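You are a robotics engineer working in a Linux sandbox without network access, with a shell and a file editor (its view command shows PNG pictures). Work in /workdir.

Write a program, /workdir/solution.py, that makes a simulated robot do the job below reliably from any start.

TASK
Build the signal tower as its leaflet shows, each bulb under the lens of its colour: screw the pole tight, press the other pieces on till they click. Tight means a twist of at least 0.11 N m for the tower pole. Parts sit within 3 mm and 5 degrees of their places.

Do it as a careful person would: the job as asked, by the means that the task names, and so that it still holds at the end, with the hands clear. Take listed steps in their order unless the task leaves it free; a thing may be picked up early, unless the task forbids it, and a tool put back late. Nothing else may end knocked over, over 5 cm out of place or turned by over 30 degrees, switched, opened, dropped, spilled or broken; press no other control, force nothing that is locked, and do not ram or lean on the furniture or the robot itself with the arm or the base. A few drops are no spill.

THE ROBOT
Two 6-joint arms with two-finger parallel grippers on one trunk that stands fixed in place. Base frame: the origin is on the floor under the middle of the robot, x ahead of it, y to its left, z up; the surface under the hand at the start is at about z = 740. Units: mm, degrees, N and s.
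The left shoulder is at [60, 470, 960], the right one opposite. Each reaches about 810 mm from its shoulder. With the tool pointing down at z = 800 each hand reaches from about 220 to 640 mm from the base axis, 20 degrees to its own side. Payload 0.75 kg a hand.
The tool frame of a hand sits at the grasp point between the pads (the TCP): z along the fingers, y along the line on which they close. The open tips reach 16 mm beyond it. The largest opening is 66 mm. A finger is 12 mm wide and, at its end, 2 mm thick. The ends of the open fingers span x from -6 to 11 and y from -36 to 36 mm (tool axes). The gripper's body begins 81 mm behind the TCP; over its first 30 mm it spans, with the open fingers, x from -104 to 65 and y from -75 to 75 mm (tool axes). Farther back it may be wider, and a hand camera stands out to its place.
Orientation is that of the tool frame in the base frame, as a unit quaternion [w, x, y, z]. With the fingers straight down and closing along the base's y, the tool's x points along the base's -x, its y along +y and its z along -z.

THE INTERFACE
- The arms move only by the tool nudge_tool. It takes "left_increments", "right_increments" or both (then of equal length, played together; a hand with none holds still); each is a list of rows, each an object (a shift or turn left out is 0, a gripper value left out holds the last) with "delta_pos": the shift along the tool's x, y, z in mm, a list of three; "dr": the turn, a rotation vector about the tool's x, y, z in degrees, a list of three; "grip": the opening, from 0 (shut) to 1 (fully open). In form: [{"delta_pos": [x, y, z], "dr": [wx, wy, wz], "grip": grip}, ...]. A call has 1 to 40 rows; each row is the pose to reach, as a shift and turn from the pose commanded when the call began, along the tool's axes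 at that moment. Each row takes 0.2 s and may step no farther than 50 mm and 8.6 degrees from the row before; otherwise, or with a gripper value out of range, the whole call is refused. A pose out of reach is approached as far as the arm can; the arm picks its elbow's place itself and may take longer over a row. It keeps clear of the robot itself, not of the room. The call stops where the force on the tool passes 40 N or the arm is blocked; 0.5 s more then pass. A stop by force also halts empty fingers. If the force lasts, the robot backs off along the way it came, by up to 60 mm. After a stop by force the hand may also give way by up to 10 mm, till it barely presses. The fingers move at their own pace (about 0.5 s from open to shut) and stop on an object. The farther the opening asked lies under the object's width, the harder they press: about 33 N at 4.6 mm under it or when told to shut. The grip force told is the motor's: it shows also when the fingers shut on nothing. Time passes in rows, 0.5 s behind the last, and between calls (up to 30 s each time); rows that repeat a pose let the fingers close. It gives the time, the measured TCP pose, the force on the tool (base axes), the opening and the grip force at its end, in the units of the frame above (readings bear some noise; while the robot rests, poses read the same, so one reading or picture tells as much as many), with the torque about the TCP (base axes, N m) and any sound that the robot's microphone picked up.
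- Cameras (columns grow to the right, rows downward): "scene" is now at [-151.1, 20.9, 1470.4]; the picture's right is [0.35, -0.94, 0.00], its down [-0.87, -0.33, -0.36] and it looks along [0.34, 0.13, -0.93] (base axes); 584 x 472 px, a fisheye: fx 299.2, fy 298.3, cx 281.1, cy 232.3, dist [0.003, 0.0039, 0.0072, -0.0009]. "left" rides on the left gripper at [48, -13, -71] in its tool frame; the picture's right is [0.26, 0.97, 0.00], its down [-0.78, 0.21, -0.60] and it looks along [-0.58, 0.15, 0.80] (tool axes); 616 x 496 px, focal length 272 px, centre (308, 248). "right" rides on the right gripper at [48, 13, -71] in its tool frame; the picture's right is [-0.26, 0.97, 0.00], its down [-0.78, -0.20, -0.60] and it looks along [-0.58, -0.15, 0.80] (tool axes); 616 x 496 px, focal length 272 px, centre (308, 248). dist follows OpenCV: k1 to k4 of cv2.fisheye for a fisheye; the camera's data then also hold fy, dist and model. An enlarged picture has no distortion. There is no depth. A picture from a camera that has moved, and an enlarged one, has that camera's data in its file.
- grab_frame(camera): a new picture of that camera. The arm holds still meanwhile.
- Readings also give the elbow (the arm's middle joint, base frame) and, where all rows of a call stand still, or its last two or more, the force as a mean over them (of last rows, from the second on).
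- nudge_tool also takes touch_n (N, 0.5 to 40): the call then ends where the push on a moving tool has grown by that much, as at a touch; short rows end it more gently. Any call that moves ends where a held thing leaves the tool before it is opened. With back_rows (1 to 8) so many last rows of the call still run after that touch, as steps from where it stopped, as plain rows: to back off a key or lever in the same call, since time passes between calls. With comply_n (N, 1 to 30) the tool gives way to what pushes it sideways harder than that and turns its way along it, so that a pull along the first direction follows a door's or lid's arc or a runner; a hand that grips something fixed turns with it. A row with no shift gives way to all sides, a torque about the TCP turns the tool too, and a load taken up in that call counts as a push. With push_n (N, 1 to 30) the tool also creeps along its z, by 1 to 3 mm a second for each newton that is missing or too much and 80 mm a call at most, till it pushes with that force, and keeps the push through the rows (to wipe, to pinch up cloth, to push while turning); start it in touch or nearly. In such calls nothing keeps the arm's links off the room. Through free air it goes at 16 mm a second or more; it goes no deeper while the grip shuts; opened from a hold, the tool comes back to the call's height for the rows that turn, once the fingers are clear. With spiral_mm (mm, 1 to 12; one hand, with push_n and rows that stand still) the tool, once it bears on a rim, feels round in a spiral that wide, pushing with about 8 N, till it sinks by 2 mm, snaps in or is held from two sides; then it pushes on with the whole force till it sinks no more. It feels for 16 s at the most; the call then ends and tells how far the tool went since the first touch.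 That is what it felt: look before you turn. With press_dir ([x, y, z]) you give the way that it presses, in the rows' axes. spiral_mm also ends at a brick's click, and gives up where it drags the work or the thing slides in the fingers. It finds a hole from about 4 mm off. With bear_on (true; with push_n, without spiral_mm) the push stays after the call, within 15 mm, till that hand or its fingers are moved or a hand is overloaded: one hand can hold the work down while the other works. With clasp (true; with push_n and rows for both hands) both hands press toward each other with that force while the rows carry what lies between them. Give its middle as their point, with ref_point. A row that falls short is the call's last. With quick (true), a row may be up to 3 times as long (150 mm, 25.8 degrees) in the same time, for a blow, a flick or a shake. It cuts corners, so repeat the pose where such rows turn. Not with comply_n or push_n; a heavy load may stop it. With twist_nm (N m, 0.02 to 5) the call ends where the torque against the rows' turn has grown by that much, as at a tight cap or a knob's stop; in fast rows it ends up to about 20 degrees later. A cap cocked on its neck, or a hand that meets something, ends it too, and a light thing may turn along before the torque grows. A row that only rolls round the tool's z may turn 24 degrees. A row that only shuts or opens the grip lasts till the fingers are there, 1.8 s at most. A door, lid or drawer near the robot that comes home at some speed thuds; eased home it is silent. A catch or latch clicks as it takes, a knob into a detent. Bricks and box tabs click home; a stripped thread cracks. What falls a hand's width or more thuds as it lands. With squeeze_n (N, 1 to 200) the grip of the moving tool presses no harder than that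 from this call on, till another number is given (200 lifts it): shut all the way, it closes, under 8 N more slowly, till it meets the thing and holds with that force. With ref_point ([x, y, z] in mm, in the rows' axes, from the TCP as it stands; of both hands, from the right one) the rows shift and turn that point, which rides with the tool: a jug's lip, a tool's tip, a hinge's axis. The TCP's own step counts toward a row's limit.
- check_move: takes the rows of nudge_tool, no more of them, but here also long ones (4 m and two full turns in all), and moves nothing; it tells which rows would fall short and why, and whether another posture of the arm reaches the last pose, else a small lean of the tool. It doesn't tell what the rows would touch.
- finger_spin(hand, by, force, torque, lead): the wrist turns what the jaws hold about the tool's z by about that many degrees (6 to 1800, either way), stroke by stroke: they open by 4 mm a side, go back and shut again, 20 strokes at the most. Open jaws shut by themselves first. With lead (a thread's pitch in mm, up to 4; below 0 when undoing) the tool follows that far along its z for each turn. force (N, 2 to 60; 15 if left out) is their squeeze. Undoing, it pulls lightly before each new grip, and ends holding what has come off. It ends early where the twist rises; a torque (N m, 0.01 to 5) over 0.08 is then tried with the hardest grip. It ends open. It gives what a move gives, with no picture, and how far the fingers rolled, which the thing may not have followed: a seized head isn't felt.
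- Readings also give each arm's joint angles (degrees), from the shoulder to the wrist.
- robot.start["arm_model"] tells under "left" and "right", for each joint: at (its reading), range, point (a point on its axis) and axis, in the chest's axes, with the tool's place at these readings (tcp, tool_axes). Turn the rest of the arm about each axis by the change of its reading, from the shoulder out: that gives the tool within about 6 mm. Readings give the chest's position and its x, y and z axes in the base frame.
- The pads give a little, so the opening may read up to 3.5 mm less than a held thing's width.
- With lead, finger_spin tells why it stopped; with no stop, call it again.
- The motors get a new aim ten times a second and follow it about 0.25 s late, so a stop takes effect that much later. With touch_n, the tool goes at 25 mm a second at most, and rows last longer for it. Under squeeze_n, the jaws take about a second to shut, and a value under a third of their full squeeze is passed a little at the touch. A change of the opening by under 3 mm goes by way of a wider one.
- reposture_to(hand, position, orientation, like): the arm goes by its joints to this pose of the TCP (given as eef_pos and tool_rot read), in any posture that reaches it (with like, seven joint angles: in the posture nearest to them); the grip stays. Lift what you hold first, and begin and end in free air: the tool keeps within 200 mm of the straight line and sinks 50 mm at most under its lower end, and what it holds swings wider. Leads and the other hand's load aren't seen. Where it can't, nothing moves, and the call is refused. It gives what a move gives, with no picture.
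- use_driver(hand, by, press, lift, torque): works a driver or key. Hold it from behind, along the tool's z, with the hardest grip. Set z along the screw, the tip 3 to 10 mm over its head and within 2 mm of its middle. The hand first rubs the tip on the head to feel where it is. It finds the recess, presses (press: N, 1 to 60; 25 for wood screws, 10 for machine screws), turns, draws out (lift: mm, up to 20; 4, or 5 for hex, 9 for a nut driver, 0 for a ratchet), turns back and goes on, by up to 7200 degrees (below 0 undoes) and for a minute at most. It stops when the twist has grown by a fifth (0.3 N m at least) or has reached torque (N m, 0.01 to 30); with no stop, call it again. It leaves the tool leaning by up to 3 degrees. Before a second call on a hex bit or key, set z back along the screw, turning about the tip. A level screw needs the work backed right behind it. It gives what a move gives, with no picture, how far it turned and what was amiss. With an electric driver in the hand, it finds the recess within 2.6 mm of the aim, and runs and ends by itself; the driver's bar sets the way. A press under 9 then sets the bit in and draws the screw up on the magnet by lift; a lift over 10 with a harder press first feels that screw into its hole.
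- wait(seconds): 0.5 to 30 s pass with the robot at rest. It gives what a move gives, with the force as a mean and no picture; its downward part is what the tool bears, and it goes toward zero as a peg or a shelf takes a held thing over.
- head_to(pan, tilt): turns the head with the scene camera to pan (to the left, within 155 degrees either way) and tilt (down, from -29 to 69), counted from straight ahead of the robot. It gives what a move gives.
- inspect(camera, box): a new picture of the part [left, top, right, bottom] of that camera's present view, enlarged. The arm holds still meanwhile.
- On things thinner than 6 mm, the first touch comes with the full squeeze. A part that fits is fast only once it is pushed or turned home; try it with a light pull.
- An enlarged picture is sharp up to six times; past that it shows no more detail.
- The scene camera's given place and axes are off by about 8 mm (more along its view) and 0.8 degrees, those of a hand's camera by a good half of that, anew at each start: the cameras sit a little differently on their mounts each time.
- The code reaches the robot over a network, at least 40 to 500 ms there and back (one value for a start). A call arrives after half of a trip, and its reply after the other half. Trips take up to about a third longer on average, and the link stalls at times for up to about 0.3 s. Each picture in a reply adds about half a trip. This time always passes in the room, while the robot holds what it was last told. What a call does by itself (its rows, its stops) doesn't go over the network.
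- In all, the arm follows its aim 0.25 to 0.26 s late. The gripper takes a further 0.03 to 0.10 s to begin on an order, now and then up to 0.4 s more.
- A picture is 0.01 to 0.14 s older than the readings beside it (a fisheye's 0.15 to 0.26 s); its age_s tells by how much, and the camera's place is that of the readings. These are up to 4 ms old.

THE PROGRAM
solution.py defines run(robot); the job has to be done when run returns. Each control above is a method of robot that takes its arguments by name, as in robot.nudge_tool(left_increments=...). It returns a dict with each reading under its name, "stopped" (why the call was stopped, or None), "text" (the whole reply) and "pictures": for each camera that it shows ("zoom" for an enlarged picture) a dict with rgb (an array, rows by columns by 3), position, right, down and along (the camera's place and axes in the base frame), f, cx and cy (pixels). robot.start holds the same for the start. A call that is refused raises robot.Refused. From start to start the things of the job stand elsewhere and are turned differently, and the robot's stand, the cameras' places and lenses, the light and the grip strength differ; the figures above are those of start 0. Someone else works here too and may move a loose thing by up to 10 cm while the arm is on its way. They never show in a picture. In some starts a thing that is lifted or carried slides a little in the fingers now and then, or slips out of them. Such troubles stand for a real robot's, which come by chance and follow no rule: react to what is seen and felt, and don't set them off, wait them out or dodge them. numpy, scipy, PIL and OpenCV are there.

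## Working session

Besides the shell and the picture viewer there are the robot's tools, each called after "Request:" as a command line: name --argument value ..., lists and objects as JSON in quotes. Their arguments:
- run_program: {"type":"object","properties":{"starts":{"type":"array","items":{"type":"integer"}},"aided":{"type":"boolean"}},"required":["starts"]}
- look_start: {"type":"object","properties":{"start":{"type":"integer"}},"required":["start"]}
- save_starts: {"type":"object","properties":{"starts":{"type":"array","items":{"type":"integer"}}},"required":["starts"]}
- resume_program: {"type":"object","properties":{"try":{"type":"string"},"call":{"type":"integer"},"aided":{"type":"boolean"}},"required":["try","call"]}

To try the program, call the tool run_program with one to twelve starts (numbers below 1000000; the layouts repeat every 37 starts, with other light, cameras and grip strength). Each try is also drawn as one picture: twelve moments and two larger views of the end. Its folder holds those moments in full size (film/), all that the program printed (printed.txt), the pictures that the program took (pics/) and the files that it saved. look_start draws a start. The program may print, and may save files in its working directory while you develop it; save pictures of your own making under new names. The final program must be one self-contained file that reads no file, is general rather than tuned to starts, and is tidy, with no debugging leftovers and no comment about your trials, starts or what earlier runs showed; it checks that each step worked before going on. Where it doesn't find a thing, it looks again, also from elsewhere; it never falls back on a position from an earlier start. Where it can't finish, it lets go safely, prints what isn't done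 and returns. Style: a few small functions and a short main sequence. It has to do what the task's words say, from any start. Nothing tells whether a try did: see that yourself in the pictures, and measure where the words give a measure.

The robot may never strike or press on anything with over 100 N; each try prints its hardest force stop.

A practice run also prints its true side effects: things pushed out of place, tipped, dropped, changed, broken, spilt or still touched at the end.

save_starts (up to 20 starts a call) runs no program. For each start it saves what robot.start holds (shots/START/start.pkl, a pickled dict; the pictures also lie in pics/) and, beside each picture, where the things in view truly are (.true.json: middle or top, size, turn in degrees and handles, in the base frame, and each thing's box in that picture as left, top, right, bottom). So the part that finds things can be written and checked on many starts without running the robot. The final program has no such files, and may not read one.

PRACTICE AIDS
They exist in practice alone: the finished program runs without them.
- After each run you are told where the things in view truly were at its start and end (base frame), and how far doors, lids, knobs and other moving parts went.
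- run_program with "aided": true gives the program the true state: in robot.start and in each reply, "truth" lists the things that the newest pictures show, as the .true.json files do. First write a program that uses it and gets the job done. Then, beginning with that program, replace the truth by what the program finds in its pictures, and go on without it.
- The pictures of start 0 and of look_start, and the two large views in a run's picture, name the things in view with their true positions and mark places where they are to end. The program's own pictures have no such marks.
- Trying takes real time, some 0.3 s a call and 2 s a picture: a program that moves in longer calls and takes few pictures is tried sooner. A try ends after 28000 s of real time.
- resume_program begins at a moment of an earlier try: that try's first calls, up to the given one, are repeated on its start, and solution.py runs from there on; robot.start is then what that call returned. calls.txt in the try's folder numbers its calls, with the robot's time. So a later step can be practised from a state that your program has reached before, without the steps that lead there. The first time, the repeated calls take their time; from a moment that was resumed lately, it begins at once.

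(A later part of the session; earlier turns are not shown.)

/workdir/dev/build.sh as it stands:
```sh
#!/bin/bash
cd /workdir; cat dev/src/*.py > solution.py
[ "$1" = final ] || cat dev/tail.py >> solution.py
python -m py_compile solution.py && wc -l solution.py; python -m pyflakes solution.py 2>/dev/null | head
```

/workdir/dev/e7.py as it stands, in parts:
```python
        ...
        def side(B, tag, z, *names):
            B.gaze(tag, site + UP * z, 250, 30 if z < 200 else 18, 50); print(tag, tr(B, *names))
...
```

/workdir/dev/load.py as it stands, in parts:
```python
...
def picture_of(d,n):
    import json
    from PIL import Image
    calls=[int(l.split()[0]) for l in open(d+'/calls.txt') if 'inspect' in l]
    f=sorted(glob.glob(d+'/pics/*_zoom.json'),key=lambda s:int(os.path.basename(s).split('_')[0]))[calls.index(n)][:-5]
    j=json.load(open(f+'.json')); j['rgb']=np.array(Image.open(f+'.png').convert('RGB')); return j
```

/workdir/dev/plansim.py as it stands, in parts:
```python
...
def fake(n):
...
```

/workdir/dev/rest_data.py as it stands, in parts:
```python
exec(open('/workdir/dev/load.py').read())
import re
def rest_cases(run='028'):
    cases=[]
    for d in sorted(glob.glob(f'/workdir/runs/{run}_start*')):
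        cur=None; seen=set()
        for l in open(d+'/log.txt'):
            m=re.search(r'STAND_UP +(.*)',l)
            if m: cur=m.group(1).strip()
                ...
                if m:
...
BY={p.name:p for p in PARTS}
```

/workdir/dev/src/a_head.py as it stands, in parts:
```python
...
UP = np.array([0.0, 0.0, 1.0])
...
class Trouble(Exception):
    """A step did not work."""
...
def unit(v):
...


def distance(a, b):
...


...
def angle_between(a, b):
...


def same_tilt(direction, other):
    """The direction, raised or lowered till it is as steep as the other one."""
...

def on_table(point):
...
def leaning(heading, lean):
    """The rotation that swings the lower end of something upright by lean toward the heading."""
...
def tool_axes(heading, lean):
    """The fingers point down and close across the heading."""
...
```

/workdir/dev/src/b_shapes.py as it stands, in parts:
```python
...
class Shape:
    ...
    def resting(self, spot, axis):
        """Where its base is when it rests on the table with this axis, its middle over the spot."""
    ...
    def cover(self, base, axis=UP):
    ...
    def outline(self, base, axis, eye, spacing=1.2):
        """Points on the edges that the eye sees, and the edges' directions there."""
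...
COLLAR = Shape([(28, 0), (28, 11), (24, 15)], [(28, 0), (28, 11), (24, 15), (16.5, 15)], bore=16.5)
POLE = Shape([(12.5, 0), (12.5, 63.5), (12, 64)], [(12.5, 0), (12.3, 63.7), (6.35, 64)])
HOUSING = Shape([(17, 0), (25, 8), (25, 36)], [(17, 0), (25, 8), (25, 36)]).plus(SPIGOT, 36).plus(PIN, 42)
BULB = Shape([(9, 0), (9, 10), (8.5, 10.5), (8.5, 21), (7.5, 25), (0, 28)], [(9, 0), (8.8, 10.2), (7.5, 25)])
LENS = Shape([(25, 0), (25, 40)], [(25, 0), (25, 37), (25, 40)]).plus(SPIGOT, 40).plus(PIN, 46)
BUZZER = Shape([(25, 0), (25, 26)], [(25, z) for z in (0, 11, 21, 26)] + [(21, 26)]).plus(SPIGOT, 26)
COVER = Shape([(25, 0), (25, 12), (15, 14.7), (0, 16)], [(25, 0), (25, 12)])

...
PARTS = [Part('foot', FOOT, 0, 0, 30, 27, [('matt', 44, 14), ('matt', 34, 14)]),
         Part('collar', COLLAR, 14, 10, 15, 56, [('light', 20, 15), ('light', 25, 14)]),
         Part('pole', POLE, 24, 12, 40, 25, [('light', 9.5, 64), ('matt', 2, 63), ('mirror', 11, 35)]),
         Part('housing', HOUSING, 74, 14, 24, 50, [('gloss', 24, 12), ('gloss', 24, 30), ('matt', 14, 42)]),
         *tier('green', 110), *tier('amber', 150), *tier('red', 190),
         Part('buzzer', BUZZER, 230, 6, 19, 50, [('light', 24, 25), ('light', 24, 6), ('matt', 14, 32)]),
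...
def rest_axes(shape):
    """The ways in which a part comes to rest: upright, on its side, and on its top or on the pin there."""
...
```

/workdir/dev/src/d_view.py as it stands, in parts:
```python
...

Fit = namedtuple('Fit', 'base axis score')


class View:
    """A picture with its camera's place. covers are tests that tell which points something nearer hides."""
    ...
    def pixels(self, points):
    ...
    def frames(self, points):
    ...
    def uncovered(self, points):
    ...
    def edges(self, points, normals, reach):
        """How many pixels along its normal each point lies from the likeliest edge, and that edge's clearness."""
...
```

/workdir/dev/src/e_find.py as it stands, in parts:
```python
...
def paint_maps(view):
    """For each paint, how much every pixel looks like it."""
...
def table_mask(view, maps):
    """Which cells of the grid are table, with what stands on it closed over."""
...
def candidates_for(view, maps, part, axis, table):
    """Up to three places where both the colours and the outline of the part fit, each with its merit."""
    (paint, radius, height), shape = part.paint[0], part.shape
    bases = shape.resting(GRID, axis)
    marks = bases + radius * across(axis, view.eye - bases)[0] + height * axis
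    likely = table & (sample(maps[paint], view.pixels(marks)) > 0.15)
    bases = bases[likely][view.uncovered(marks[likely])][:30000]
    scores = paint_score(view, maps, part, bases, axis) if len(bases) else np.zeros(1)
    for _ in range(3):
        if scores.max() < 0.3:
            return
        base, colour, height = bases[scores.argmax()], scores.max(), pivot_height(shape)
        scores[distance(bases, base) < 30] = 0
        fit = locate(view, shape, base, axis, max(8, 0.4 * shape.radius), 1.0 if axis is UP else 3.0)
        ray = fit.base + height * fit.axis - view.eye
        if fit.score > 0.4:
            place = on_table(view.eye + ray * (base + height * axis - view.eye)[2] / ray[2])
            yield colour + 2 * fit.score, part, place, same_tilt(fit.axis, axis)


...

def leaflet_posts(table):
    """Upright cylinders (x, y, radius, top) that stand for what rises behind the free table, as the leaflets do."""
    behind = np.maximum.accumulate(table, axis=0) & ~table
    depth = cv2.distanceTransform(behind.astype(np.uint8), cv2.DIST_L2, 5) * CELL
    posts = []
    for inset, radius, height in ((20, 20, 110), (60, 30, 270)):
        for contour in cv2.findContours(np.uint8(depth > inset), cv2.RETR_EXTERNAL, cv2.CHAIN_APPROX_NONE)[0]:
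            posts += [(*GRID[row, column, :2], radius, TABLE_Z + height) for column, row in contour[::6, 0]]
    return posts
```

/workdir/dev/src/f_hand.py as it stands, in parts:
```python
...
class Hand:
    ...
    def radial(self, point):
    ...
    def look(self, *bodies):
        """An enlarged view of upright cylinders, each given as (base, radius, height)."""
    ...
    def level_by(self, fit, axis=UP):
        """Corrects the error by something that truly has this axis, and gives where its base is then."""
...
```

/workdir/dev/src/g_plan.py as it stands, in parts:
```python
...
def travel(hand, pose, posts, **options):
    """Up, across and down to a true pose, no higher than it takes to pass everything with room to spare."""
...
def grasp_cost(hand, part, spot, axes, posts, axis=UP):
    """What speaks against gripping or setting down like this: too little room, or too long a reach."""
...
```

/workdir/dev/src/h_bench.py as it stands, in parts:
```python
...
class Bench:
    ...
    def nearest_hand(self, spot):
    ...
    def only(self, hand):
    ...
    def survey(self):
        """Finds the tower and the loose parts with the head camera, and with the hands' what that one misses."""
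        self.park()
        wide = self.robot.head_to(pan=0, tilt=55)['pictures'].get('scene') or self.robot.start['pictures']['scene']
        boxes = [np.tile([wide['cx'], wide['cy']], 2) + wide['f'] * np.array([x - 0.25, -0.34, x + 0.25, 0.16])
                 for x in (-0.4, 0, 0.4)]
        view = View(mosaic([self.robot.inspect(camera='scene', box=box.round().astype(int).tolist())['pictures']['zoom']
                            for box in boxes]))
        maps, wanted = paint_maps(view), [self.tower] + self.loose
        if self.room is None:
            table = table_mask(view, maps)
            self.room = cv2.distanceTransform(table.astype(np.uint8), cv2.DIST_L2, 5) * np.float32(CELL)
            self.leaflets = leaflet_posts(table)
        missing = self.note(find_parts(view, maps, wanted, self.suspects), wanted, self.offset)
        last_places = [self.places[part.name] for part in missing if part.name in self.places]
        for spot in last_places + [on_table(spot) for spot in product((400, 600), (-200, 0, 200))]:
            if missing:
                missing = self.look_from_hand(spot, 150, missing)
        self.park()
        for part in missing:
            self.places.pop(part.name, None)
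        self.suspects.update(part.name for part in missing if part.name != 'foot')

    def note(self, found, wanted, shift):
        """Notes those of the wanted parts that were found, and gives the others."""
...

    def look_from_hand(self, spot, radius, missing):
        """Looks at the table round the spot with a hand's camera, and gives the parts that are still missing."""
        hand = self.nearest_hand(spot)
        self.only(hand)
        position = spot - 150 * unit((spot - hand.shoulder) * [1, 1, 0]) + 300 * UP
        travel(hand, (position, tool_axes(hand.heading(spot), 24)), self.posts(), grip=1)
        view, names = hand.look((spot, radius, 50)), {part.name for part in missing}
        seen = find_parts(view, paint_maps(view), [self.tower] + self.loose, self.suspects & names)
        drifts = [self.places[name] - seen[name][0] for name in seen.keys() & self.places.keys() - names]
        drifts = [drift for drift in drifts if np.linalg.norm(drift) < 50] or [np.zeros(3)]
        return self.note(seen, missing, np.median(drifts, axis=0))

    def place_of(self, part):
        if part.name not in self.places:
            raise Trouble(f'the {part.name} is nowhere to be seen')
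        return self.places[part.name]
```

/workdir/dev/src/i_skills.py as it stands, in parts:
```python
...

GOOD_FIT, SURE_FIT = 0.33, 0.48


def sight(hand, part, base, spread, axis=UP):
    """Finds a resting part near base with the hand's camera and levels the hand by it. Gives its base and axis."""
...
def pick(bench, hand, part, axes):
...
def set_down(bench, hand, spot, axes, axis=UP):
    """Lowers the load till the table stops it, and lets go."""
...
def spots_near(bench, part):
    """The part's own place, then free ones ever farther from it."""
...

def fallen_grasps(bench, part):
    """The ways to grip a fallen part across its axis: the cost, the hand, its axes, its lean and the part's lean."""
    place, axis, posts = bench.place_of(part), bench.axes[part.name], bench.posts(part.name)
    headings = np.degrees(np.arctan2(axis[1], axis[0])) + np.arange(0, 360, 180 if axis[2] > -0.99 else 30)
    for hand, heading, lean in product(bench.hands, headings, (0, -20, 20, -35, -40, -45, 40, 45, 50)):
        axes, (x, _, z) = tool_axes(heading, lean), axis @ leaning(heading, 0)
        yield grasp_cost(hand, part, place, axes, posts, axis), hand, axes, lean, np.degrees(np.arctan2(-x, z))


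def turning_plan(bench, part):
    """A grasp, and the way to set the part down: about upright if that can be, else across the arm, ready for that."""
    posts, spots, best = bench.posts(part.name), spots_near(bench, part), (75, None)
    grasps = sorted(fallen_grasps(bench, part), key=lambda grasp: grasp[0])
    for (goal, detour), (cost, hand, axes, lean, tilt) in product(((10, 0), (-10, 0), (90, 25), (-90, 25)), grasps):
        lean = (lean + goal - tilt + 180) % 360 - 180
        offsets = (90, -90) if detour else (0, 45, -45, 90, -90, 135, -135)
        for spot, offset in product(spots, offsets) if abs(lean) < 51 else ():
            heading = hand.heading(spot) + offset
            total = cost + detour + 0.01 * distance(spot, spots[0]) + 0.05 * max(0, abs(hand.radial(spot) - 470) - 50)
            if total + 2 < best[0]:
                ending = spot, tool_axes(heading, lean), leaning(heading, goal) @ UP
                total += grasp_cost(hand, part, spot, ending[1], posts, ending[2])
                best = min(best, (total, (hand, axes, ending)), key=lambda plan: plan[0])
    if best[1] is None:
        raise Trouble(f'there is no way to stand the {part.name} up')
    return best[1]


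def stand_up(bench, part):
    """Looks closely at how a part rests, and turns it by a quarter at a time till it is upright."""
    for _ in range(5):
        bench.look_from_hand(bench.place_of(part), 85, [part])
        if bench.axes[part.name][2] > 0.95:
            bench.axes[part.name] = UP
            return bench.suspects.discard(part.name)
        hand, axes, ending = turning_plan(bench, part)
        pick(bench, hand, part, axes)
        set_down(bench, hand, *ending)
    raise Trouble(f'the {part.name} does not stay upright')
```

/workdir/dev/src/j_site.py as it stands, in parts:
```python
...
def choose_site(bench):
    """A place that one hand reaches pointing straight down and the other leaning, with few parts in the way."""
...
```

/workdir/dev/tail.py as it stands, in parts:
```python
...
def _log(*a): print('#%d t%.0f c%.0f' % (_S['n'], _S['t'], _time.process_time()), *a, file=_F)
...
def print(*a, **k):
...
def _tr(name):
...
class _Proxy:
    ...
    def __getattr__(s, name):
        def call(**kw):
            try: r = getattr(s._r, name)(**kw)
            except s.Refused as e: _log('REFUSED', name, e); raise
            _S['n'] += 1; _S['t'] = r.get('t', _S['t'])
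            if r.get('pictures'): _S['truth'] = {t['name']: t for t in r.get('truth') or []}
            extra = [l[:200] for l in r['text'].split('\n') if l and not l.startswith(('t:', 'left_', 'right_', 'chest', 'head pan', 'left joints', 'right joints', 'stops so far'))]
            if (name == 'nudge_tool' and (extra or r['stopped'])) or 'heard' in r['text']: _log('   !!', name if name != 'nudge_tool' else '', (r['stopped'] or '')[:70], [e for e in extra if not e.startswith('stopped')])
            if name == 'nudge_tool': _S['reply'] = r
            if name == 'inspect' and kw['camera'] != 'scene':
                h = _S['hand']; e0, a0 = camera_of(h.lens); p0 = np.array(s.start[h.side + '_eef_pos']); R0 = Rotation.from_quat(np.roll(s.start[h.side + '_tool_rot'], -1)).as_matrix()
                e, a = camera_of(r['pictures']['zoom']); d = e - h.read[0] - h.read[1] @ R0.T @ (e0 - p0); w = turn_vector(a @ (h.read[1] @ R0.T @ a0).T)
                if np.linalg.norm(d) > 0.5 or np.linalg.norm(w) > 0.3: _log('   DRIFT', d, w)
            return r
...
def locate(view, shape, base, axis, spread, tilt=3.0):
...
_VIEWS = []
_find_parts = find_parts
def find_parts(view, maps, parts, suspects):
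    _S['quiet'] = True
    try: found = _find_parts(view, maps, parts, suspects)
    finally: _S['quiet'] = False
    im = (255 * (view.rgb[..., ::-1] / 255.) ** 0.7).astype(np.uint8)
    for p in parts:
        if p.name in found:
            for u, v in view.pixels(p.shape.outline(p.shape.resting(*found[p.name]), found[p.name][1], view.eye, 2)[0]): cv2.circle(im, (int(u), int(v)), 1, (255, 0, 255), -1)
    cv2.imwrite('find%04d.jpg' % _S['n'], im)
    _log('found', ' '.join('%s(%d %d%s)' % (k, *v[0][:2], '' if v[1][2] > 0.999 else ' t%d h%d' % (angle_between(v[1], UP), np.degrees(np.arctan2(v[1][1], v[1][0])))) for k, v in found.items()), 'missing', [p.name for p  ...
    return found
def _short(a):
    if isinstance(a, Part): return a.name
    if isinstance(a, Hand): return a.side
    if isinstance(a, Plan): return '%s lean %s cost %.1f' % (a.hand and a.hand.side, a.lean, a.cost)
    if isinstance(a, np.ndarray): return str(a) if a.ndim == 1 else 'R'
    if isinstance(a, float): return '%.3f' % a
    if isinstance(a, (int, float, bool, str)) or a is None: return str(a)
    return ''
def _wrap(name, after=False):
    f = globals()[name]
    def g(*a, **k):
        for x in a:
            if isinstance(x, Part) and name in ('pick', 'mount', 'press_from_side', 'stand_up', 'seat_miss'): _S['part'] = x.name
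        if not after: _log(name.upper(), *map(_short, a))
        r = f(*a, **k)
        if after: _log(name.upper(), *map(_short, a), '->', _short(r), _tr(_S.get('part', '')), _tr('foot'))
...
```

View /workdir/pics/a.png

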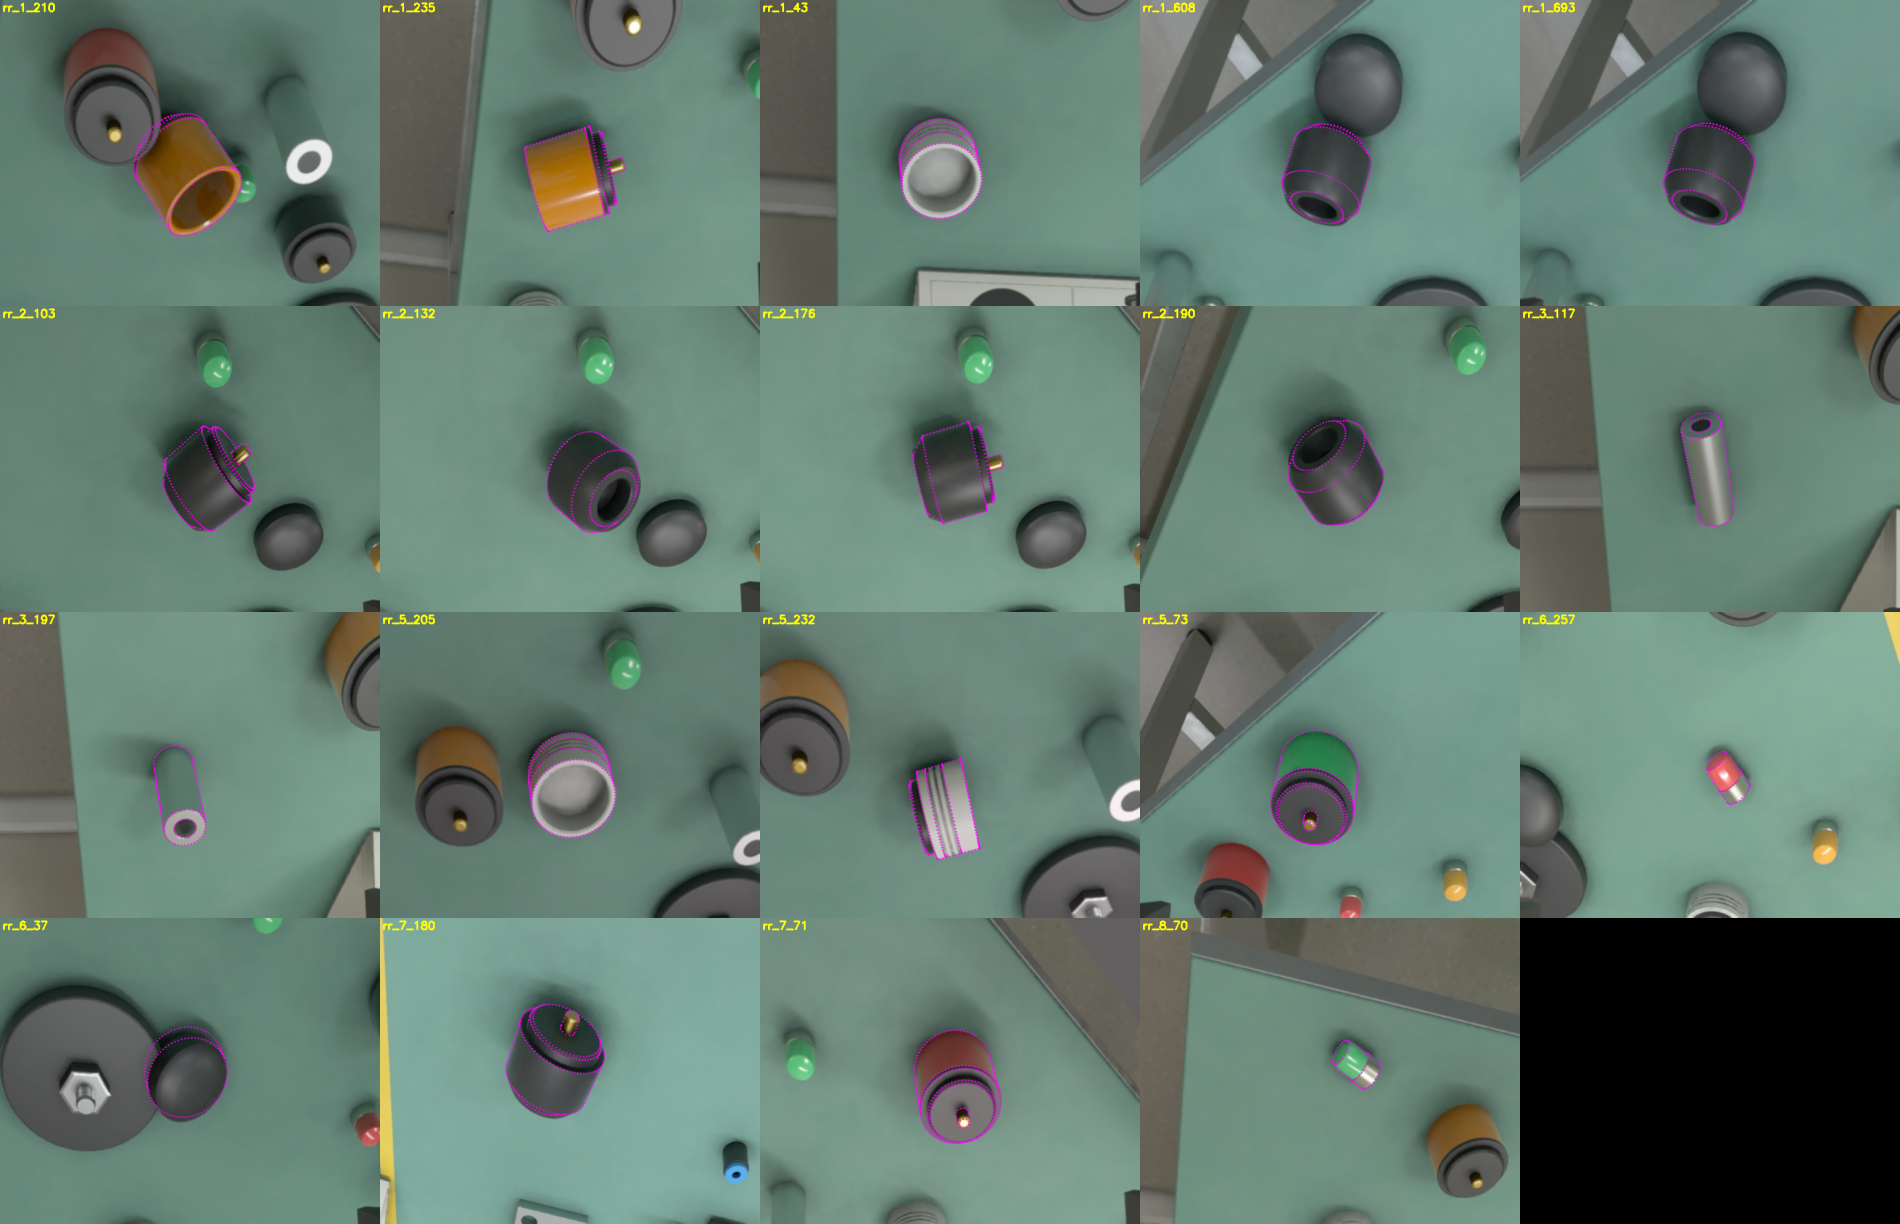

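```bash
cd /workdir; cat > /tmp/ed.py <<'EOF'
def sub(path, old, new):
    path='/workdir/dev/'+path
    s=open(path).read()
    assert s.count(old)==1, (path, old, s.count(old))
    open(path,'w').write(s.replace(old,new))
def between(path, start, end, new):
    path='/workdir/dev/'+path
    s=open(path).read()
    a=s.index(start); b=s.index(end,a) if end else len(s)
    open(path,'w').write(s[:a]+new+s[b:])
EOF
python - <<'EOF'
exec(open('/tmp/ed.py').read())
B='src/b_shapes.py'
sub(B,"[(12.5, 0), (12.3, 63.7), (6.35, 64)])","[(6.35, 0), (12.5, 0), (12.3, 63.7), (6.35, 64)])")
sub(B,"[(17, 0), (25, 8), (25, 36)]).plus","[(12.8, 0), (17, 0), (25, 8), (25, 36)]).plus")
sub(B,"[(25, 0), (25, 37), (25, 40)]).plus","[(21.4, 0), (25, 0), (25, 37), (25, 40)]).plus")
sub(B,"+ [(21, 26)]).plus","+ [(21.4, 0), (21, 26)]).plus")
sub(B,"[(25, 0), (25, 12)])","[(21.4, 0), (25, 0), (25, 12)])")
E='src/e_find.py'
sub(E,"yield colour + 2 * fit.score, part, place","yield colour + 2 * fit.score + 0.15 * (axis is UP), part, place")
between(E,"def find_parts","def leaflet_posts",'''def find_parts(view, maps, parts, suspects):
    """The place and axis of each part that the view shows clearly. The suspects may have fallen over."""
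    table, found = table_mask(view, maps), {}
    for group in ([part for part in parts if part.name == 'foot'], parts, parts):
        candidates = [candidate for part in group if part.name not in found
                      for axis in (rest_axes(part.shape) if part.name in suspects else [UP])
                      for candidate in candidates_for(view, maps, part, axis, table)]
        for _, part, place, axis in sorted(candidates, key=lambda candidate: -candidate[0]):
            if part.name not in found and all(distance(place, other) > 28 for other, _ in found.values()):
                found[part.name] = place, axis
                view.covers.append(part.shape.cover(part.shape.resting(place, axis), axis))
    return found


def fit_at_rest(view, shape, place):
    """Of all the ways in which a shape may rest near this place, the fit and the axis that explain the most edges."""
    def merit(pair):
        points = shape.outline(pair[0].base, pair[0].axis, view.eye)[0]
        return (pair[0].score - 0.25) * np.sum(view.frames(points) & view.uncovered(points))

    rough = sorted(((locate(view, shape, shape.resting(place, axis), axis, 40), axis) for axis in rest_axes(shape)), key=merit)
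    fit, axis = max(((locate(view, shape, fit.base, fit.axis, 6, 6), axis) for fit, axis in rough[-6:]), key=merit)
    return fit, same_tilt(fit.axis, axis)


''')
H='src/h_bench.py'
sub(H,"missing = self.look_from_hand(spot, 150, missing)","missing = self.search_at(spot, missing)")
between(H,"    def look_from_hand","    def place_of",'''    def look_at(self, spot, radius, sought):
        """A hand's view of the table round the spot, and the parts that should be in it besides those sought."""
        hand = self.nearest_hand(spot)
        self.only(hand)
        position = spot - 150 * unit((spot - hand.shoulder) * [1, 1, 0]) + 300 * UP
        travel(hand, (position, tool_axes(hand.heading(spot), 24)), self.posts(), grip=1)
        view, known = hand.look((spot, radius, 50)), self.places.keys() - {part.name for part in sought}
        return view, [part for part in [self.tower] + self.loose if part.name in known and view.frames(self.places[part.name])]

    def search_at(self, spot, missing):
        """Looks for the missing parts with a hand's camera, and gives those that are still missing."""
        view, others = self.look_at(spot, 150, missing)
        seen = find_parts(view, paint_maps(view), others + missing, self.suspects)
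        drifts = [self.places[part.name] - seen[part.name][0] for part in others if part.name in seen]
        drifts = [drift for drift in drifts if np.linalg.norm(drift) < 50] or [np.zeros(3)]
        return self.note(seen, missing, np.median(drifts, axis=0))

''')
I='src/i_skills.py'
between(I,"def fallen_grasps",None,'''def fallen_grasps(bench, part):
    """The ways to grip a fallen part across its axis: the cost, the hand, its axes, its lean and the part's lean."""
    place, axis, posts = bench.place_of(part), bench.axes[part.name], bench.posts(part.name)
    headings = np.degrees(np.arctan2(axis[1], axis[0])) + np.arange(0, 360, 180 if axis[2] > -0.99 else 30)
    for hand, heading, lean in product(bench.hands, headings, (0, -20, 20, -32, -38, -45, 38, 45, 50)):
        axes, (x, _, z) = tool_axes(heading, lean), axis @ leaning(heading, 0)
        yield grasp_cost(hand, part, place, axes, posts, axis), hand, axes, lean, np.degrees(np.arctan2(-x, z))


def raising_cost(hand, part, spot, axis, posts):
    """What speaks against the grasp from which a quarter turn stands a lying part up."""
    heading = np.degrees(np.arctan2(axis[1], axis[0]))
    return min(grasp_cost(hand, part, spot, axes, posts, axis) for axes in (tool_axes(heading, -38), tool_axes(heading + 180, 45)))


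def turning_plan(bench, part):
    """A grasp, and the way to set the part down: about upright if that can be, else on its side, ready for that."""
    posts, spots, best = bench.posts(part.name), spots_near(bench, part), (90, None)
    grasps = sorted(fallen_grasps(bench, part), key=lambda grasp: grasp[0])
    for goal, (cost, hand, axes, lean, tilt) in product((10, -10, 90, -90), grasps):
        lean, halfway = (lean + goal - tilt + 180) % 360 - 180, abs(goal) == 90
        for spot, offset in product(spots, (0, 45, -45, 90, -90, 135, -135)) if abs(lean) < 51 else ():
            total = cost + 15 * halfway + 0.01 * distance(spot, spots[0]) + 0.05 * max(0, abs(hand.radial(spot) - 470) - 50)
            if total + 2 < best[0]:
                heading = hand.heading(spot) + offset
                end_axes, axis = tool_axes(heading, lean), leaning(heading, goal) @ UP
                total += grasp_cost(hand, part, spot, end_axes, posts, axis)
                total += raising_cost(hand, part, spot, axis, posts) if halfway and total < best[0] else 0
                best = min(best, (total, (hand, axes, (spot, end_axes, axis))), key=lambda plan: plan[0])
    if best[1] is None:
        raise Trouble(f'there is no way to stand the {part.name} up')
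    return best[1]


def see_how_it_rests(bench, part):
    """Notes the place and the axis of a part that may have fallen, from a close look with its neighbours masked."""
    place, shape = bench.place_of(part), part.shape
    view, others = bench.look_at(place, 85, [part])
    find_parts(view, paint_maps(view), others, ())
    fit, axis = fit_at_rest(view, shape, place)
    if fit.score < GOOD_FIT:
        raise Trouble(f'the {part.name} is not seen clearly')
    base = bench.nearest_hand(place).level_by(fit, axis)
    bench.places[part.name], bench.axes[part.name] = on_table(base + shape.height / 2 * axis), axis


def stand_up(bench, part):
    """Turns a part by a quarter at a time till it is upright."""
    for _ in range(5):
        see_how_it_rests(bench, part)
        if bench.axes[part.name][2] > 0.95:
            return bench.suspects.discard(part.name)
        hand, axes, ending = turning_plan(bench, part)
        pick(bench, hand, part, axes)
        set_down(bench, hand, *ending)
    raise Trouble(f'the {part.name} does not stay upright')


''')
sub('tail.py',"_find_parts = find_parts\n","""_fit_at_rest = fit_at_rest
def fit_at_rest(view, shape, place):
    _S['quiet'] = True
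    try: fit, axis = _fit_at_rest(view, shape, place)
    finally: _S['quiet'] = False
    im = (255 * (view.rgb[..., ::-1] / 255.) ** 0.7).astype(np.uint8)
    for u, v in view.pixels(shape.outline(fit.base, fit.axis, view.eye, 2)[0]): cv2.circle(im, (int(u), int(v)), 1, (255, 0, 255), -1)
    cv2.imwrite('rest%04d.jpg' % _S['n'], im)
    _log('REST sc %.2f' % fit.score, 'axis', axis, 'mid', fit.base + shape.height / 2 * fit.axis, _tr(_S['part']))
    return fit, axis
_find_parts = find_parts
""")
EOF
cat > /tmp/r3.py <<'EOF'
exec(open('/workdir/dev/rest_data.py').read())
cv2.setNumThreads(1)
C=[c for c in rest_cases() if not (c[0][-1]=='1' and c[2]=='amber lens' and c[1]>300)]
for d,n,name,place,tilt in C[int(sys.argv[1])::2]:
    view=View(picture_of(d,n)); part=BY[name]; shape=part.shape
    def merit(fit):
        P=shape.outline(fit.base,fit.axis,view.eye)[0]
        return (fit.score-0.25)*(view.frames(P)&view.uncovered(P)).sum()
    R=[(locate(view,shape,shape.resting(place,a),a,40),a) for a in rest_axes(shape)]
    R=sorted(R,key=lambda r:-merit(r[0]))[:6]
    R=sorted([(locate(view,shape,f.base,f.axis,6,6),a) for f,a in R],key=lambda r:-merit(r[0]))
    t=[round(angle_between(a,UP)) for f,a in R]; o=[i for i in range(6) if t[i]!=t[0]][:1]
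    print(d[-1],n,name,tilt,'OK' if abs(t[0]-tilt)<5 else 'WRONG',' | '.join('%.0f %.2f t%d'%(merit(R[i][0]),R[i][0].score,t[i]) for i in [0]+o),flush=True)
EOF
python /tmp/r3.py 0 > /tmp/o0 2>&1 & python /tmp/r3.py 1 > /tmp/o1 2>&1; wait; cat /tmp/o0 /tmp/o1 | sort -k3
```

```text
9 37 amber bulb 0 OK 53 0.66 t0 | 14 0.36 t90
3 263 amber lens 0 OK 269 0.71 t0 | 54 0.39 t152
1 210 amber lens 152 OK 146 0.55 t152
1 293 amber lens 90 OK 172 0.55 t90 | 20 0.29 t152
1 235 amber lens 90 OK 172 0.55 t90 | 24 0.30 t152
1 265 amber lens 90 OK 174 0.56 t90 | 20 0.29 t152
2 36 buzzer 0 OK 242 0.63 t0 | 146 0.55 t180
5 353 buzzer 0 OK 250 0.64 t0 | 141 0.54 t180
9 71 buzzer 0 OK 250 0.64 t0 | 142 0.55 t180
6 315 buzzer 0 OK 284 0.69 t0 | 168 0.60 t180
4 38 buzzer 0 OK 290 0.70 t0 | 159 0.58 t180
3 71 buzzer 0 OK 290 0.70 t0 | 161 0.59 t180
7 147 buzzer 0 OK 291 0.70 t0 | 179 0.62 t180
5 205 buzzer 180 OK 178 0.62 t180 | 141 0.47 t0
1 43 buzzer 180 OK 185 0.64 t180 | 140 0.47 t0
5 261 buzzer 90 OK 251 0.67 t90
5 289 buzzer 90 OK 253 0.67 t90
5 232 buzzer 90 OK 255 0.68 t90
5 317 buzzer 90 OK 255 0.68 t90
1 691 collar 0 OK 184 0.66 t0 | 96 0.60 t180
9 107 collar 0 OK 202 0.70 t0 | 110 0.65 t180
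5 171 collar 0 OK 210 0.72 t0 | 105 0.63 t180
4 175 collar 0 OK 210 0.72 t0 | 113 0.67 t180
7 249 collar 0 OK 225 0.75 t0 | 118 0.68 t180
8 250 collar 0 OK 226 0.76 t0 | 119 0.68 t180
2 69 cover 0 OK 111 0.77 t0 | 93 0.53 t180
9 143 cover 0 OK 112 0.77 t0 | 97 0.55 t180
0 104 cover 0 OK 118 0.80 t0 | 105 0.57 t180
3 38 cover 0 OK 120 0.81 t0 | 106 0.57 t180
4 107 cover 0 OK 121 0.81 t0 | 105 0.57 t180
7 38 cover 0 OK 122 0.82 t0 | 112 0.59 t180
5 39 cover 0 OK 123 0.82 t0 | 109 0.58 t180
6 37 cover 19 WRONG 18 0.33 t0 | 17 0.33 t90
8 124 green bulb 0 OK 36 0.53 t0 | 14 0.36 t90
1 358 green bulb 0 OK 36 0.53 t0 | 9 0.32 t90
3 230 green bulb 0 OK 41 0.57 t0 | 12 0.35 t90
8 96 green bulb 90 OK 32 0.49 t90 | 2 0.26 t0
8 70 green bulb 90 OK 39 0.55 t90
2 253 green lens 0 OK 217 0.62 t0 | 96 0.42 t90
5 73 green lens 0 OK 243 0.67 t0 | 54 0.38 t152
4 72 green lens 0 OK 243 0.67 t0 | 64 0.43 t152
6 72 green lens 0 OK 249 0.68 t0 | 50 0.35 t90
9 176 housing 0 OK 147 0.55 t0 | 21 0.31 t152
0 138 housing 0 OK 169 0.59 t0 | 20 0.30 t90
2 219 housing 0 OK 210 0.67 t0 | 29 0.33 t152
1 693 housing 152 OK 63 0.40 t152 | 24 0.30 t90
2 132 housing 152 OK 76 0.44 t152
1 608 housing 152 OK 85 0.44 t152 | 23 0.30 t90
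2 176 housing 90 OK 104 0.47 t90 | 2 0.26 t152
7 180 housing 90 OK 137 0.55 t90 | 22 0.30 t152
2 190 housing 90 OK 84 0.45 t90 | 30 0.32 t152
2 103 housing 90 OK 90 0.45 t90 | 13 0.28 t152
4 142 pole 0 OK 102 0.68 t0 | 4 0.27 t90
0 71 pole 0 OK 104 0.69 t0 | 5 0.27 t90
6 252 pole 0 OK 93 0.64 t0 | 10 0.29 t90
8 37 pole 0 WRONG 80 0.59 t90 | 64 0.52 t0
3 197 pole 180 WRONG 93 0.64 t0 | 32 0.39 t90
3 172 pole 90 OK 63 0.62 t90
3 144 pole 90 OK 64 0.63 t90
3 117 pole 90 OK 82 0.60 t90 | 18 0.33 t0
1 117 red bulb 0 OK 43 0.59 t0 | 13 0.35 t90
6 313 red bulb 0 OK 48 0.62 t0 | 20 0.41 t90
5 138 red bulb 0 OK 51 0.65 t0 | 15 0.37 t90
0 38 red bulb 0 OK 52 0.65 t0 | 16 0.38 t90
6 257 red bulb 90 OK 45 0.60 t90
6 284 red bulb 90 WRONG 53 0.66 t0 | 33 0.54 t90
7 71 red lens 0 OK 242 0.67 t0 | 76 0.45 t152
8 157 red lens 0 OK 246 0.67 t0 | 88 0.48 t152
```

```bash
cd /workdir; cat dev/plansim.py | head -60
```

```text
exec(open('/workdir/dev/load.py').read())
class FH(Hand):
    def __init__(s,side): s.side=side; s.shoulder=np.array([60,470 if side=='left' else -470,960.]); s.load=None; s.error=np.eye(3)
def fake(n):
    b=Bench.__new__(Bench); b.hands=[FH('left'),FH('right')]; b.places=truth_of(n); b.built=1; b.offset=np.zeros(3)
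    T=pickle.load(open(f'/workdir/shots/{n}/T.pkl','rb')); f=b.places['foot']
    table=(GRID[...,0]>min(f[0]-220,min(p[0] for p in b.places.values())-40))&(GRID[...,1]>min(f[1]-300,min(p[1] for p in b.places.values())-45))
    L=T.get('signal tower leaflet')
    if L:
        d=(GRID-L['centre'])@turn(L['yaw']*UP); table&=~((np.abs(d[...,0])<210)&(d[...,1]>-96))
    else: table&=GRID[...,0]<max(p[0] for p in b.places.values())+45
    b.room=cv2.distanceTransform(table.astype(np.uint8),cv2.DIST_L2,5)*np.float32(CELL); b.leaflets=leaflet_posts(table)
    return b
def d(pl): return '%s%d/%.0f'%(pl.hand.side[0].upper(),pl.lean,pl.cost) if pl.hand else 'NONE'
if __name__=='__main__':
  for n in map(int,sys.argv[1:]):
    t0=time.time(); b=fake(n); f=b.places['foot']; b.site=choose_site(b); out=[]
    def aside(p,why):
        c,found=relay_plan(b,p)
        out.append(f'[{why} {p.name} '+(d(found[0])+' %.0f]'%c if found else 'FAIL]'))
        if found: b.places[p.name]=found[1]
    if not foot_is_placed(b):
        for p in in_the_way(b,b.site): aside(p,'way')
        out.append('drag '+d(drag_plan(b)))
    b.places['foot']=b.site
    for p in b.loose:
        if p.name in b.places and distance(b.places[p.name],b.site)<190:
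            c=mounting_plan(b,p,b.places[p.name]).cost
            if c>EASY and relay_plan(b,p)[0]<c: aside(p,'near %.0f'%c)
    for p in PARTS[1:]:
        if p.name in b.places:
            pl=mounting_plan(b,p,b.places[p.name])
            if pl.cost>EASY and relay_plan(b,p)[0]<pl.cost-4: aside(p,'relay %.0f'%pl.cost); pl=mounting_plan(b,p,b.places[p.name])
            out.append(d(pl))
        b.built+=1
    print(n,'%.0fs'%(time.time()-t0),f[:2],b.site[:2],np.array([h.radial(b.site) for h in b.hands]).round(),*out,flush=True)
```

```bash
cd /workdir; python - <<'EOF'
exec(open('/tmp/ed.py').read())
sub('src/b_shapes.py',"[(6.35, 0), (12.5, 0), (12.3, 63.7), (6.35, 64)])","[(12.5, 0), (12.3, 63.7), (6.35, 64)])")
between('src/e_find.py',"    def merit(pair):","def leaflet_posts",'''    def merit(fit):
        points = shape.outline(fit.base, fit.axis, view.eye)[0]
        return (fit.score - GOOD_FIT) * np.sum(view.frames(points) & view.uncovered(points))

    rough = sorted((locate(view, shape, shape.resting(place, axis), axis, 40) for axis in rest_axes(shape)), key=merit)
    fit = max((locate(view, shape, fit.base, fit.axis, 6, 6) for fit in rough[-6:]), key=merit)
    return fit, same_tilt(fit.axis, max(rest_axes(shape), key=lambda axis: axis @ fit.axis))


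''')
sub('src/i_skills.py',"GOOD_FIT, SURE_FIT = 0.33, 0.48\n\n\n","")
sub('src/d_view.py',"Fit = namedtuple('Fit', 'base axis score')\n","Fit = namedtuple('Fit', 'base axis score')\nGOOD_FIT, SURE_FIT = 0.33, 0.48\n")
sub('plansim.py',"s.load=None;","s.load=None; s.misses=[];")
sub('plansim.py',"b.built=1; b.offset","b.built=1; b.axes=defaultdict(lambda: UP); b.offset")
EOF
cat > /tmp/t1.py <<'EOF'
__name__='x'
exec(open('/workdir/dev/plansim.py').read())
rng=np.random.default_rng(int(sys.argv[1]))
for trial in range(16):
    n=int(rng.integers(37)); b=fake(n); b.site=choose_site(b); b.places['foot']=b.site
    k=int(rng.integers(1,12)); part=PARTS[k]; b.built=k
    if part.name not in b.places: continue
    for p in b.loose:
        if p.name in b.places and distance(b.places[p.name],b.site)<90 and p is not part: b.places.pop(p.name)
    posts=b.posts(part.name); p0=b.places[part.name]
    for _ in range(100):
        p=p0+rng.uniform(0,0.6)*(b.site-p0)+rng.normal(0,20,3)*[1,1,0]
        if (distance(p[:2],posts[:,:2])-posts[:,2]).min()>32: break
    b.places[part.name]=p
    A=rest_axes(part.shape)[1:]; b.axes[part.name]=A[-1] if A[-1][2]<-0.99 and rng.random()<0.7 else A[rng.integers(len(A))]
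    out=['%d %s %s t%d'%(n,part.name,p[:2].round(),round(angle_between(b.axes[part.name],UP)))]; t0=time.time()
    for i in range(5):
        try: hand,axes,(spot,end,axis)=turning_plan(b,part)
        except Trouble: out.append('NO WAY'); break
        out.append('%s c%.0f>%.0f %s t%d'%(hand.side[0],grasp_cost(hand,part,b.places[part.name],axes,posts,b.axes[part.name]),grasp_cost(hand,part,spot,end,posts,axis),spot[:2].round(),round(angle_between(axis,UP))))
        b.places[part.name],b.axes[part.name]=spot,axis
        if axis[2]>0.9: break
    print(*out,'%.0fs'%(time.time()-t0),sep=' | ',flush=True)
EOF
python /tmp/t1.py 0 > /tmp/o0 2>&1 & python /tmp/t1.py 1 > /tmp/o1 2>&1; wait; cat /tmp/o0 /tmp/o1
```

```text
31 red bulb [393. 178.] t90 | l c0>1 [393. 178.] t10 | 2s
33 amber bulb [256.  88.] t90 | l c0>1 [256.  88.] t10 | 1s
31 pole [ 335. -134.] t90 | r c11>1 [ 335. -134.] t10 | 1s
1 collar [542. 119.] t90 | l c9>3 [488. 232.] t10 | 2s
29 cover [412. 102.] t180 | l c1>5 [376. 184.] t90 | l c0>0 [376. 184.] t10 | 12s
21 red bulb [423. 118.] t90 | l c0>0 [456. 152.] t90 | l c0>1 [456. 152.] t10 | 4s
34 amber bulb [355. 165.] t90 | l c0>0 [355. 165.] t90 | l c0>1 [355. 165.] t10 | 5s
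28 green lens [383. 201.] t90 | l c2>2 [383. 201.] t10 | 2s
30 green lens [423. 168.] t152 | l c0>0 [423. 168.] t90 | l c1>2 [423. 168.] t10 | 4s
21 pole [ 536. -208.] t90 | r c12>0 [ 520. -232.] t90 | r c0>0 [ 520. -232.] t10 | 2s
14 cover [425. 248.] t180 | l c1>5 [425. 248.] t90 | l c0>0 [425. 248.] t10 | 22s
7 red lens [238. -65.] t152 | r c6>2 [238. -65.] t90 | r c0>1 [238. -65.] t10 | 3s
15 green lens [500.  68.] t90 | l c2>0 [472. 120.] t90 | l c0>0 [472. 120.] t10 | 2s
17 buzzer [452.  76.] t90 | l c0>0 [452.  76.] t10 | 1s
27 red bulb [355. 138.] t90 | l c0>1 [355. 138.] t10 | 2s
35 buzzer [ 481. -133.] t90 | r c6>0 [ 456. -120.] t10 | 1s
17 amber bulb [291. 182.] t90 | l c0>1 [312. 136.] t10 | 1s
1 buzzer [ 583. -139.] t180 | r c1>5 [ 472. -184.] t90 | r c0>2 [ 472. -184.] t10 | 8s
27 cover [ 502. -130.] t180 | r c1>5 [ 488. -280.] t90 | r c0>0 [ 488. -280.] t10 | 17s
4 amber bulb [ 324. -193.] t90 | r c10>0 [ 424. -264.] t90 | r c0>2 [ 424. -264.] t10 | 8s
15 amber lens [ 550. -106.] t152 | NO WAY | 0s
19 buzzer [ 553. -222.] t180 | r c1>5 [ 520. -232.] t90 | r c0>0 [ 520. -232.] t10 | 15s
31 amber lens [ 402. -133.] t152 | r c37>0 [ 392. -168.] t90 | r c0>0 [ 392. -168.] t10 | 3s
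2 red bulb [337. 195.] t90 | l c0>1 [360. 184.] t10 | 1s
3 housing [ 348. -131.] t152 | r c11>2 [ 328. -152.] t90 | r c3>0 [ 328. -152.] t10 | 3s
36 green bulb [389. 144.] t90 | l c0>0 [389. 144.] t90 | l c0>1 [389. 144.] t10 | 2s
5 collar [359. 166.] t180 | l c2>2 [392. 248.] t90 | l c2>1 [392. 248.] t10 | 5s
17 green lens [388.  93.] t152 | l c0>0 [344. 152.] t90 | l c1>0 [344. 152.] t10 | 4s
25 red lens [311. -88.] t90 | r c0>0 [311. -88.] t10 | 1s
6 pole [ 326. -252.] t90 | r c1>0 [ 280. -136.] t90 | r c0>0 [ 280. -136.] t10 | 14s
18 collar [473. 157.] t180 | l c1>2 [472. 216.] t90 | l c0>2 [472. 216.] t10 | 9s
```

```bash
cd /workdir; python - <<'EOF'
exec(open('/tmp/ed.py').read())
sub('tail.py',"        def call(**kw):\n","        def call(**kw):\n            if _S['t'] > _S.get('limit', 1700): raise RuntimeError('dev time limit')\n")
EOF
dev/build.sh; rm -rf dev/src_029; cp -r dev/src dev/src_029
```

```text
1680 solution.py
```

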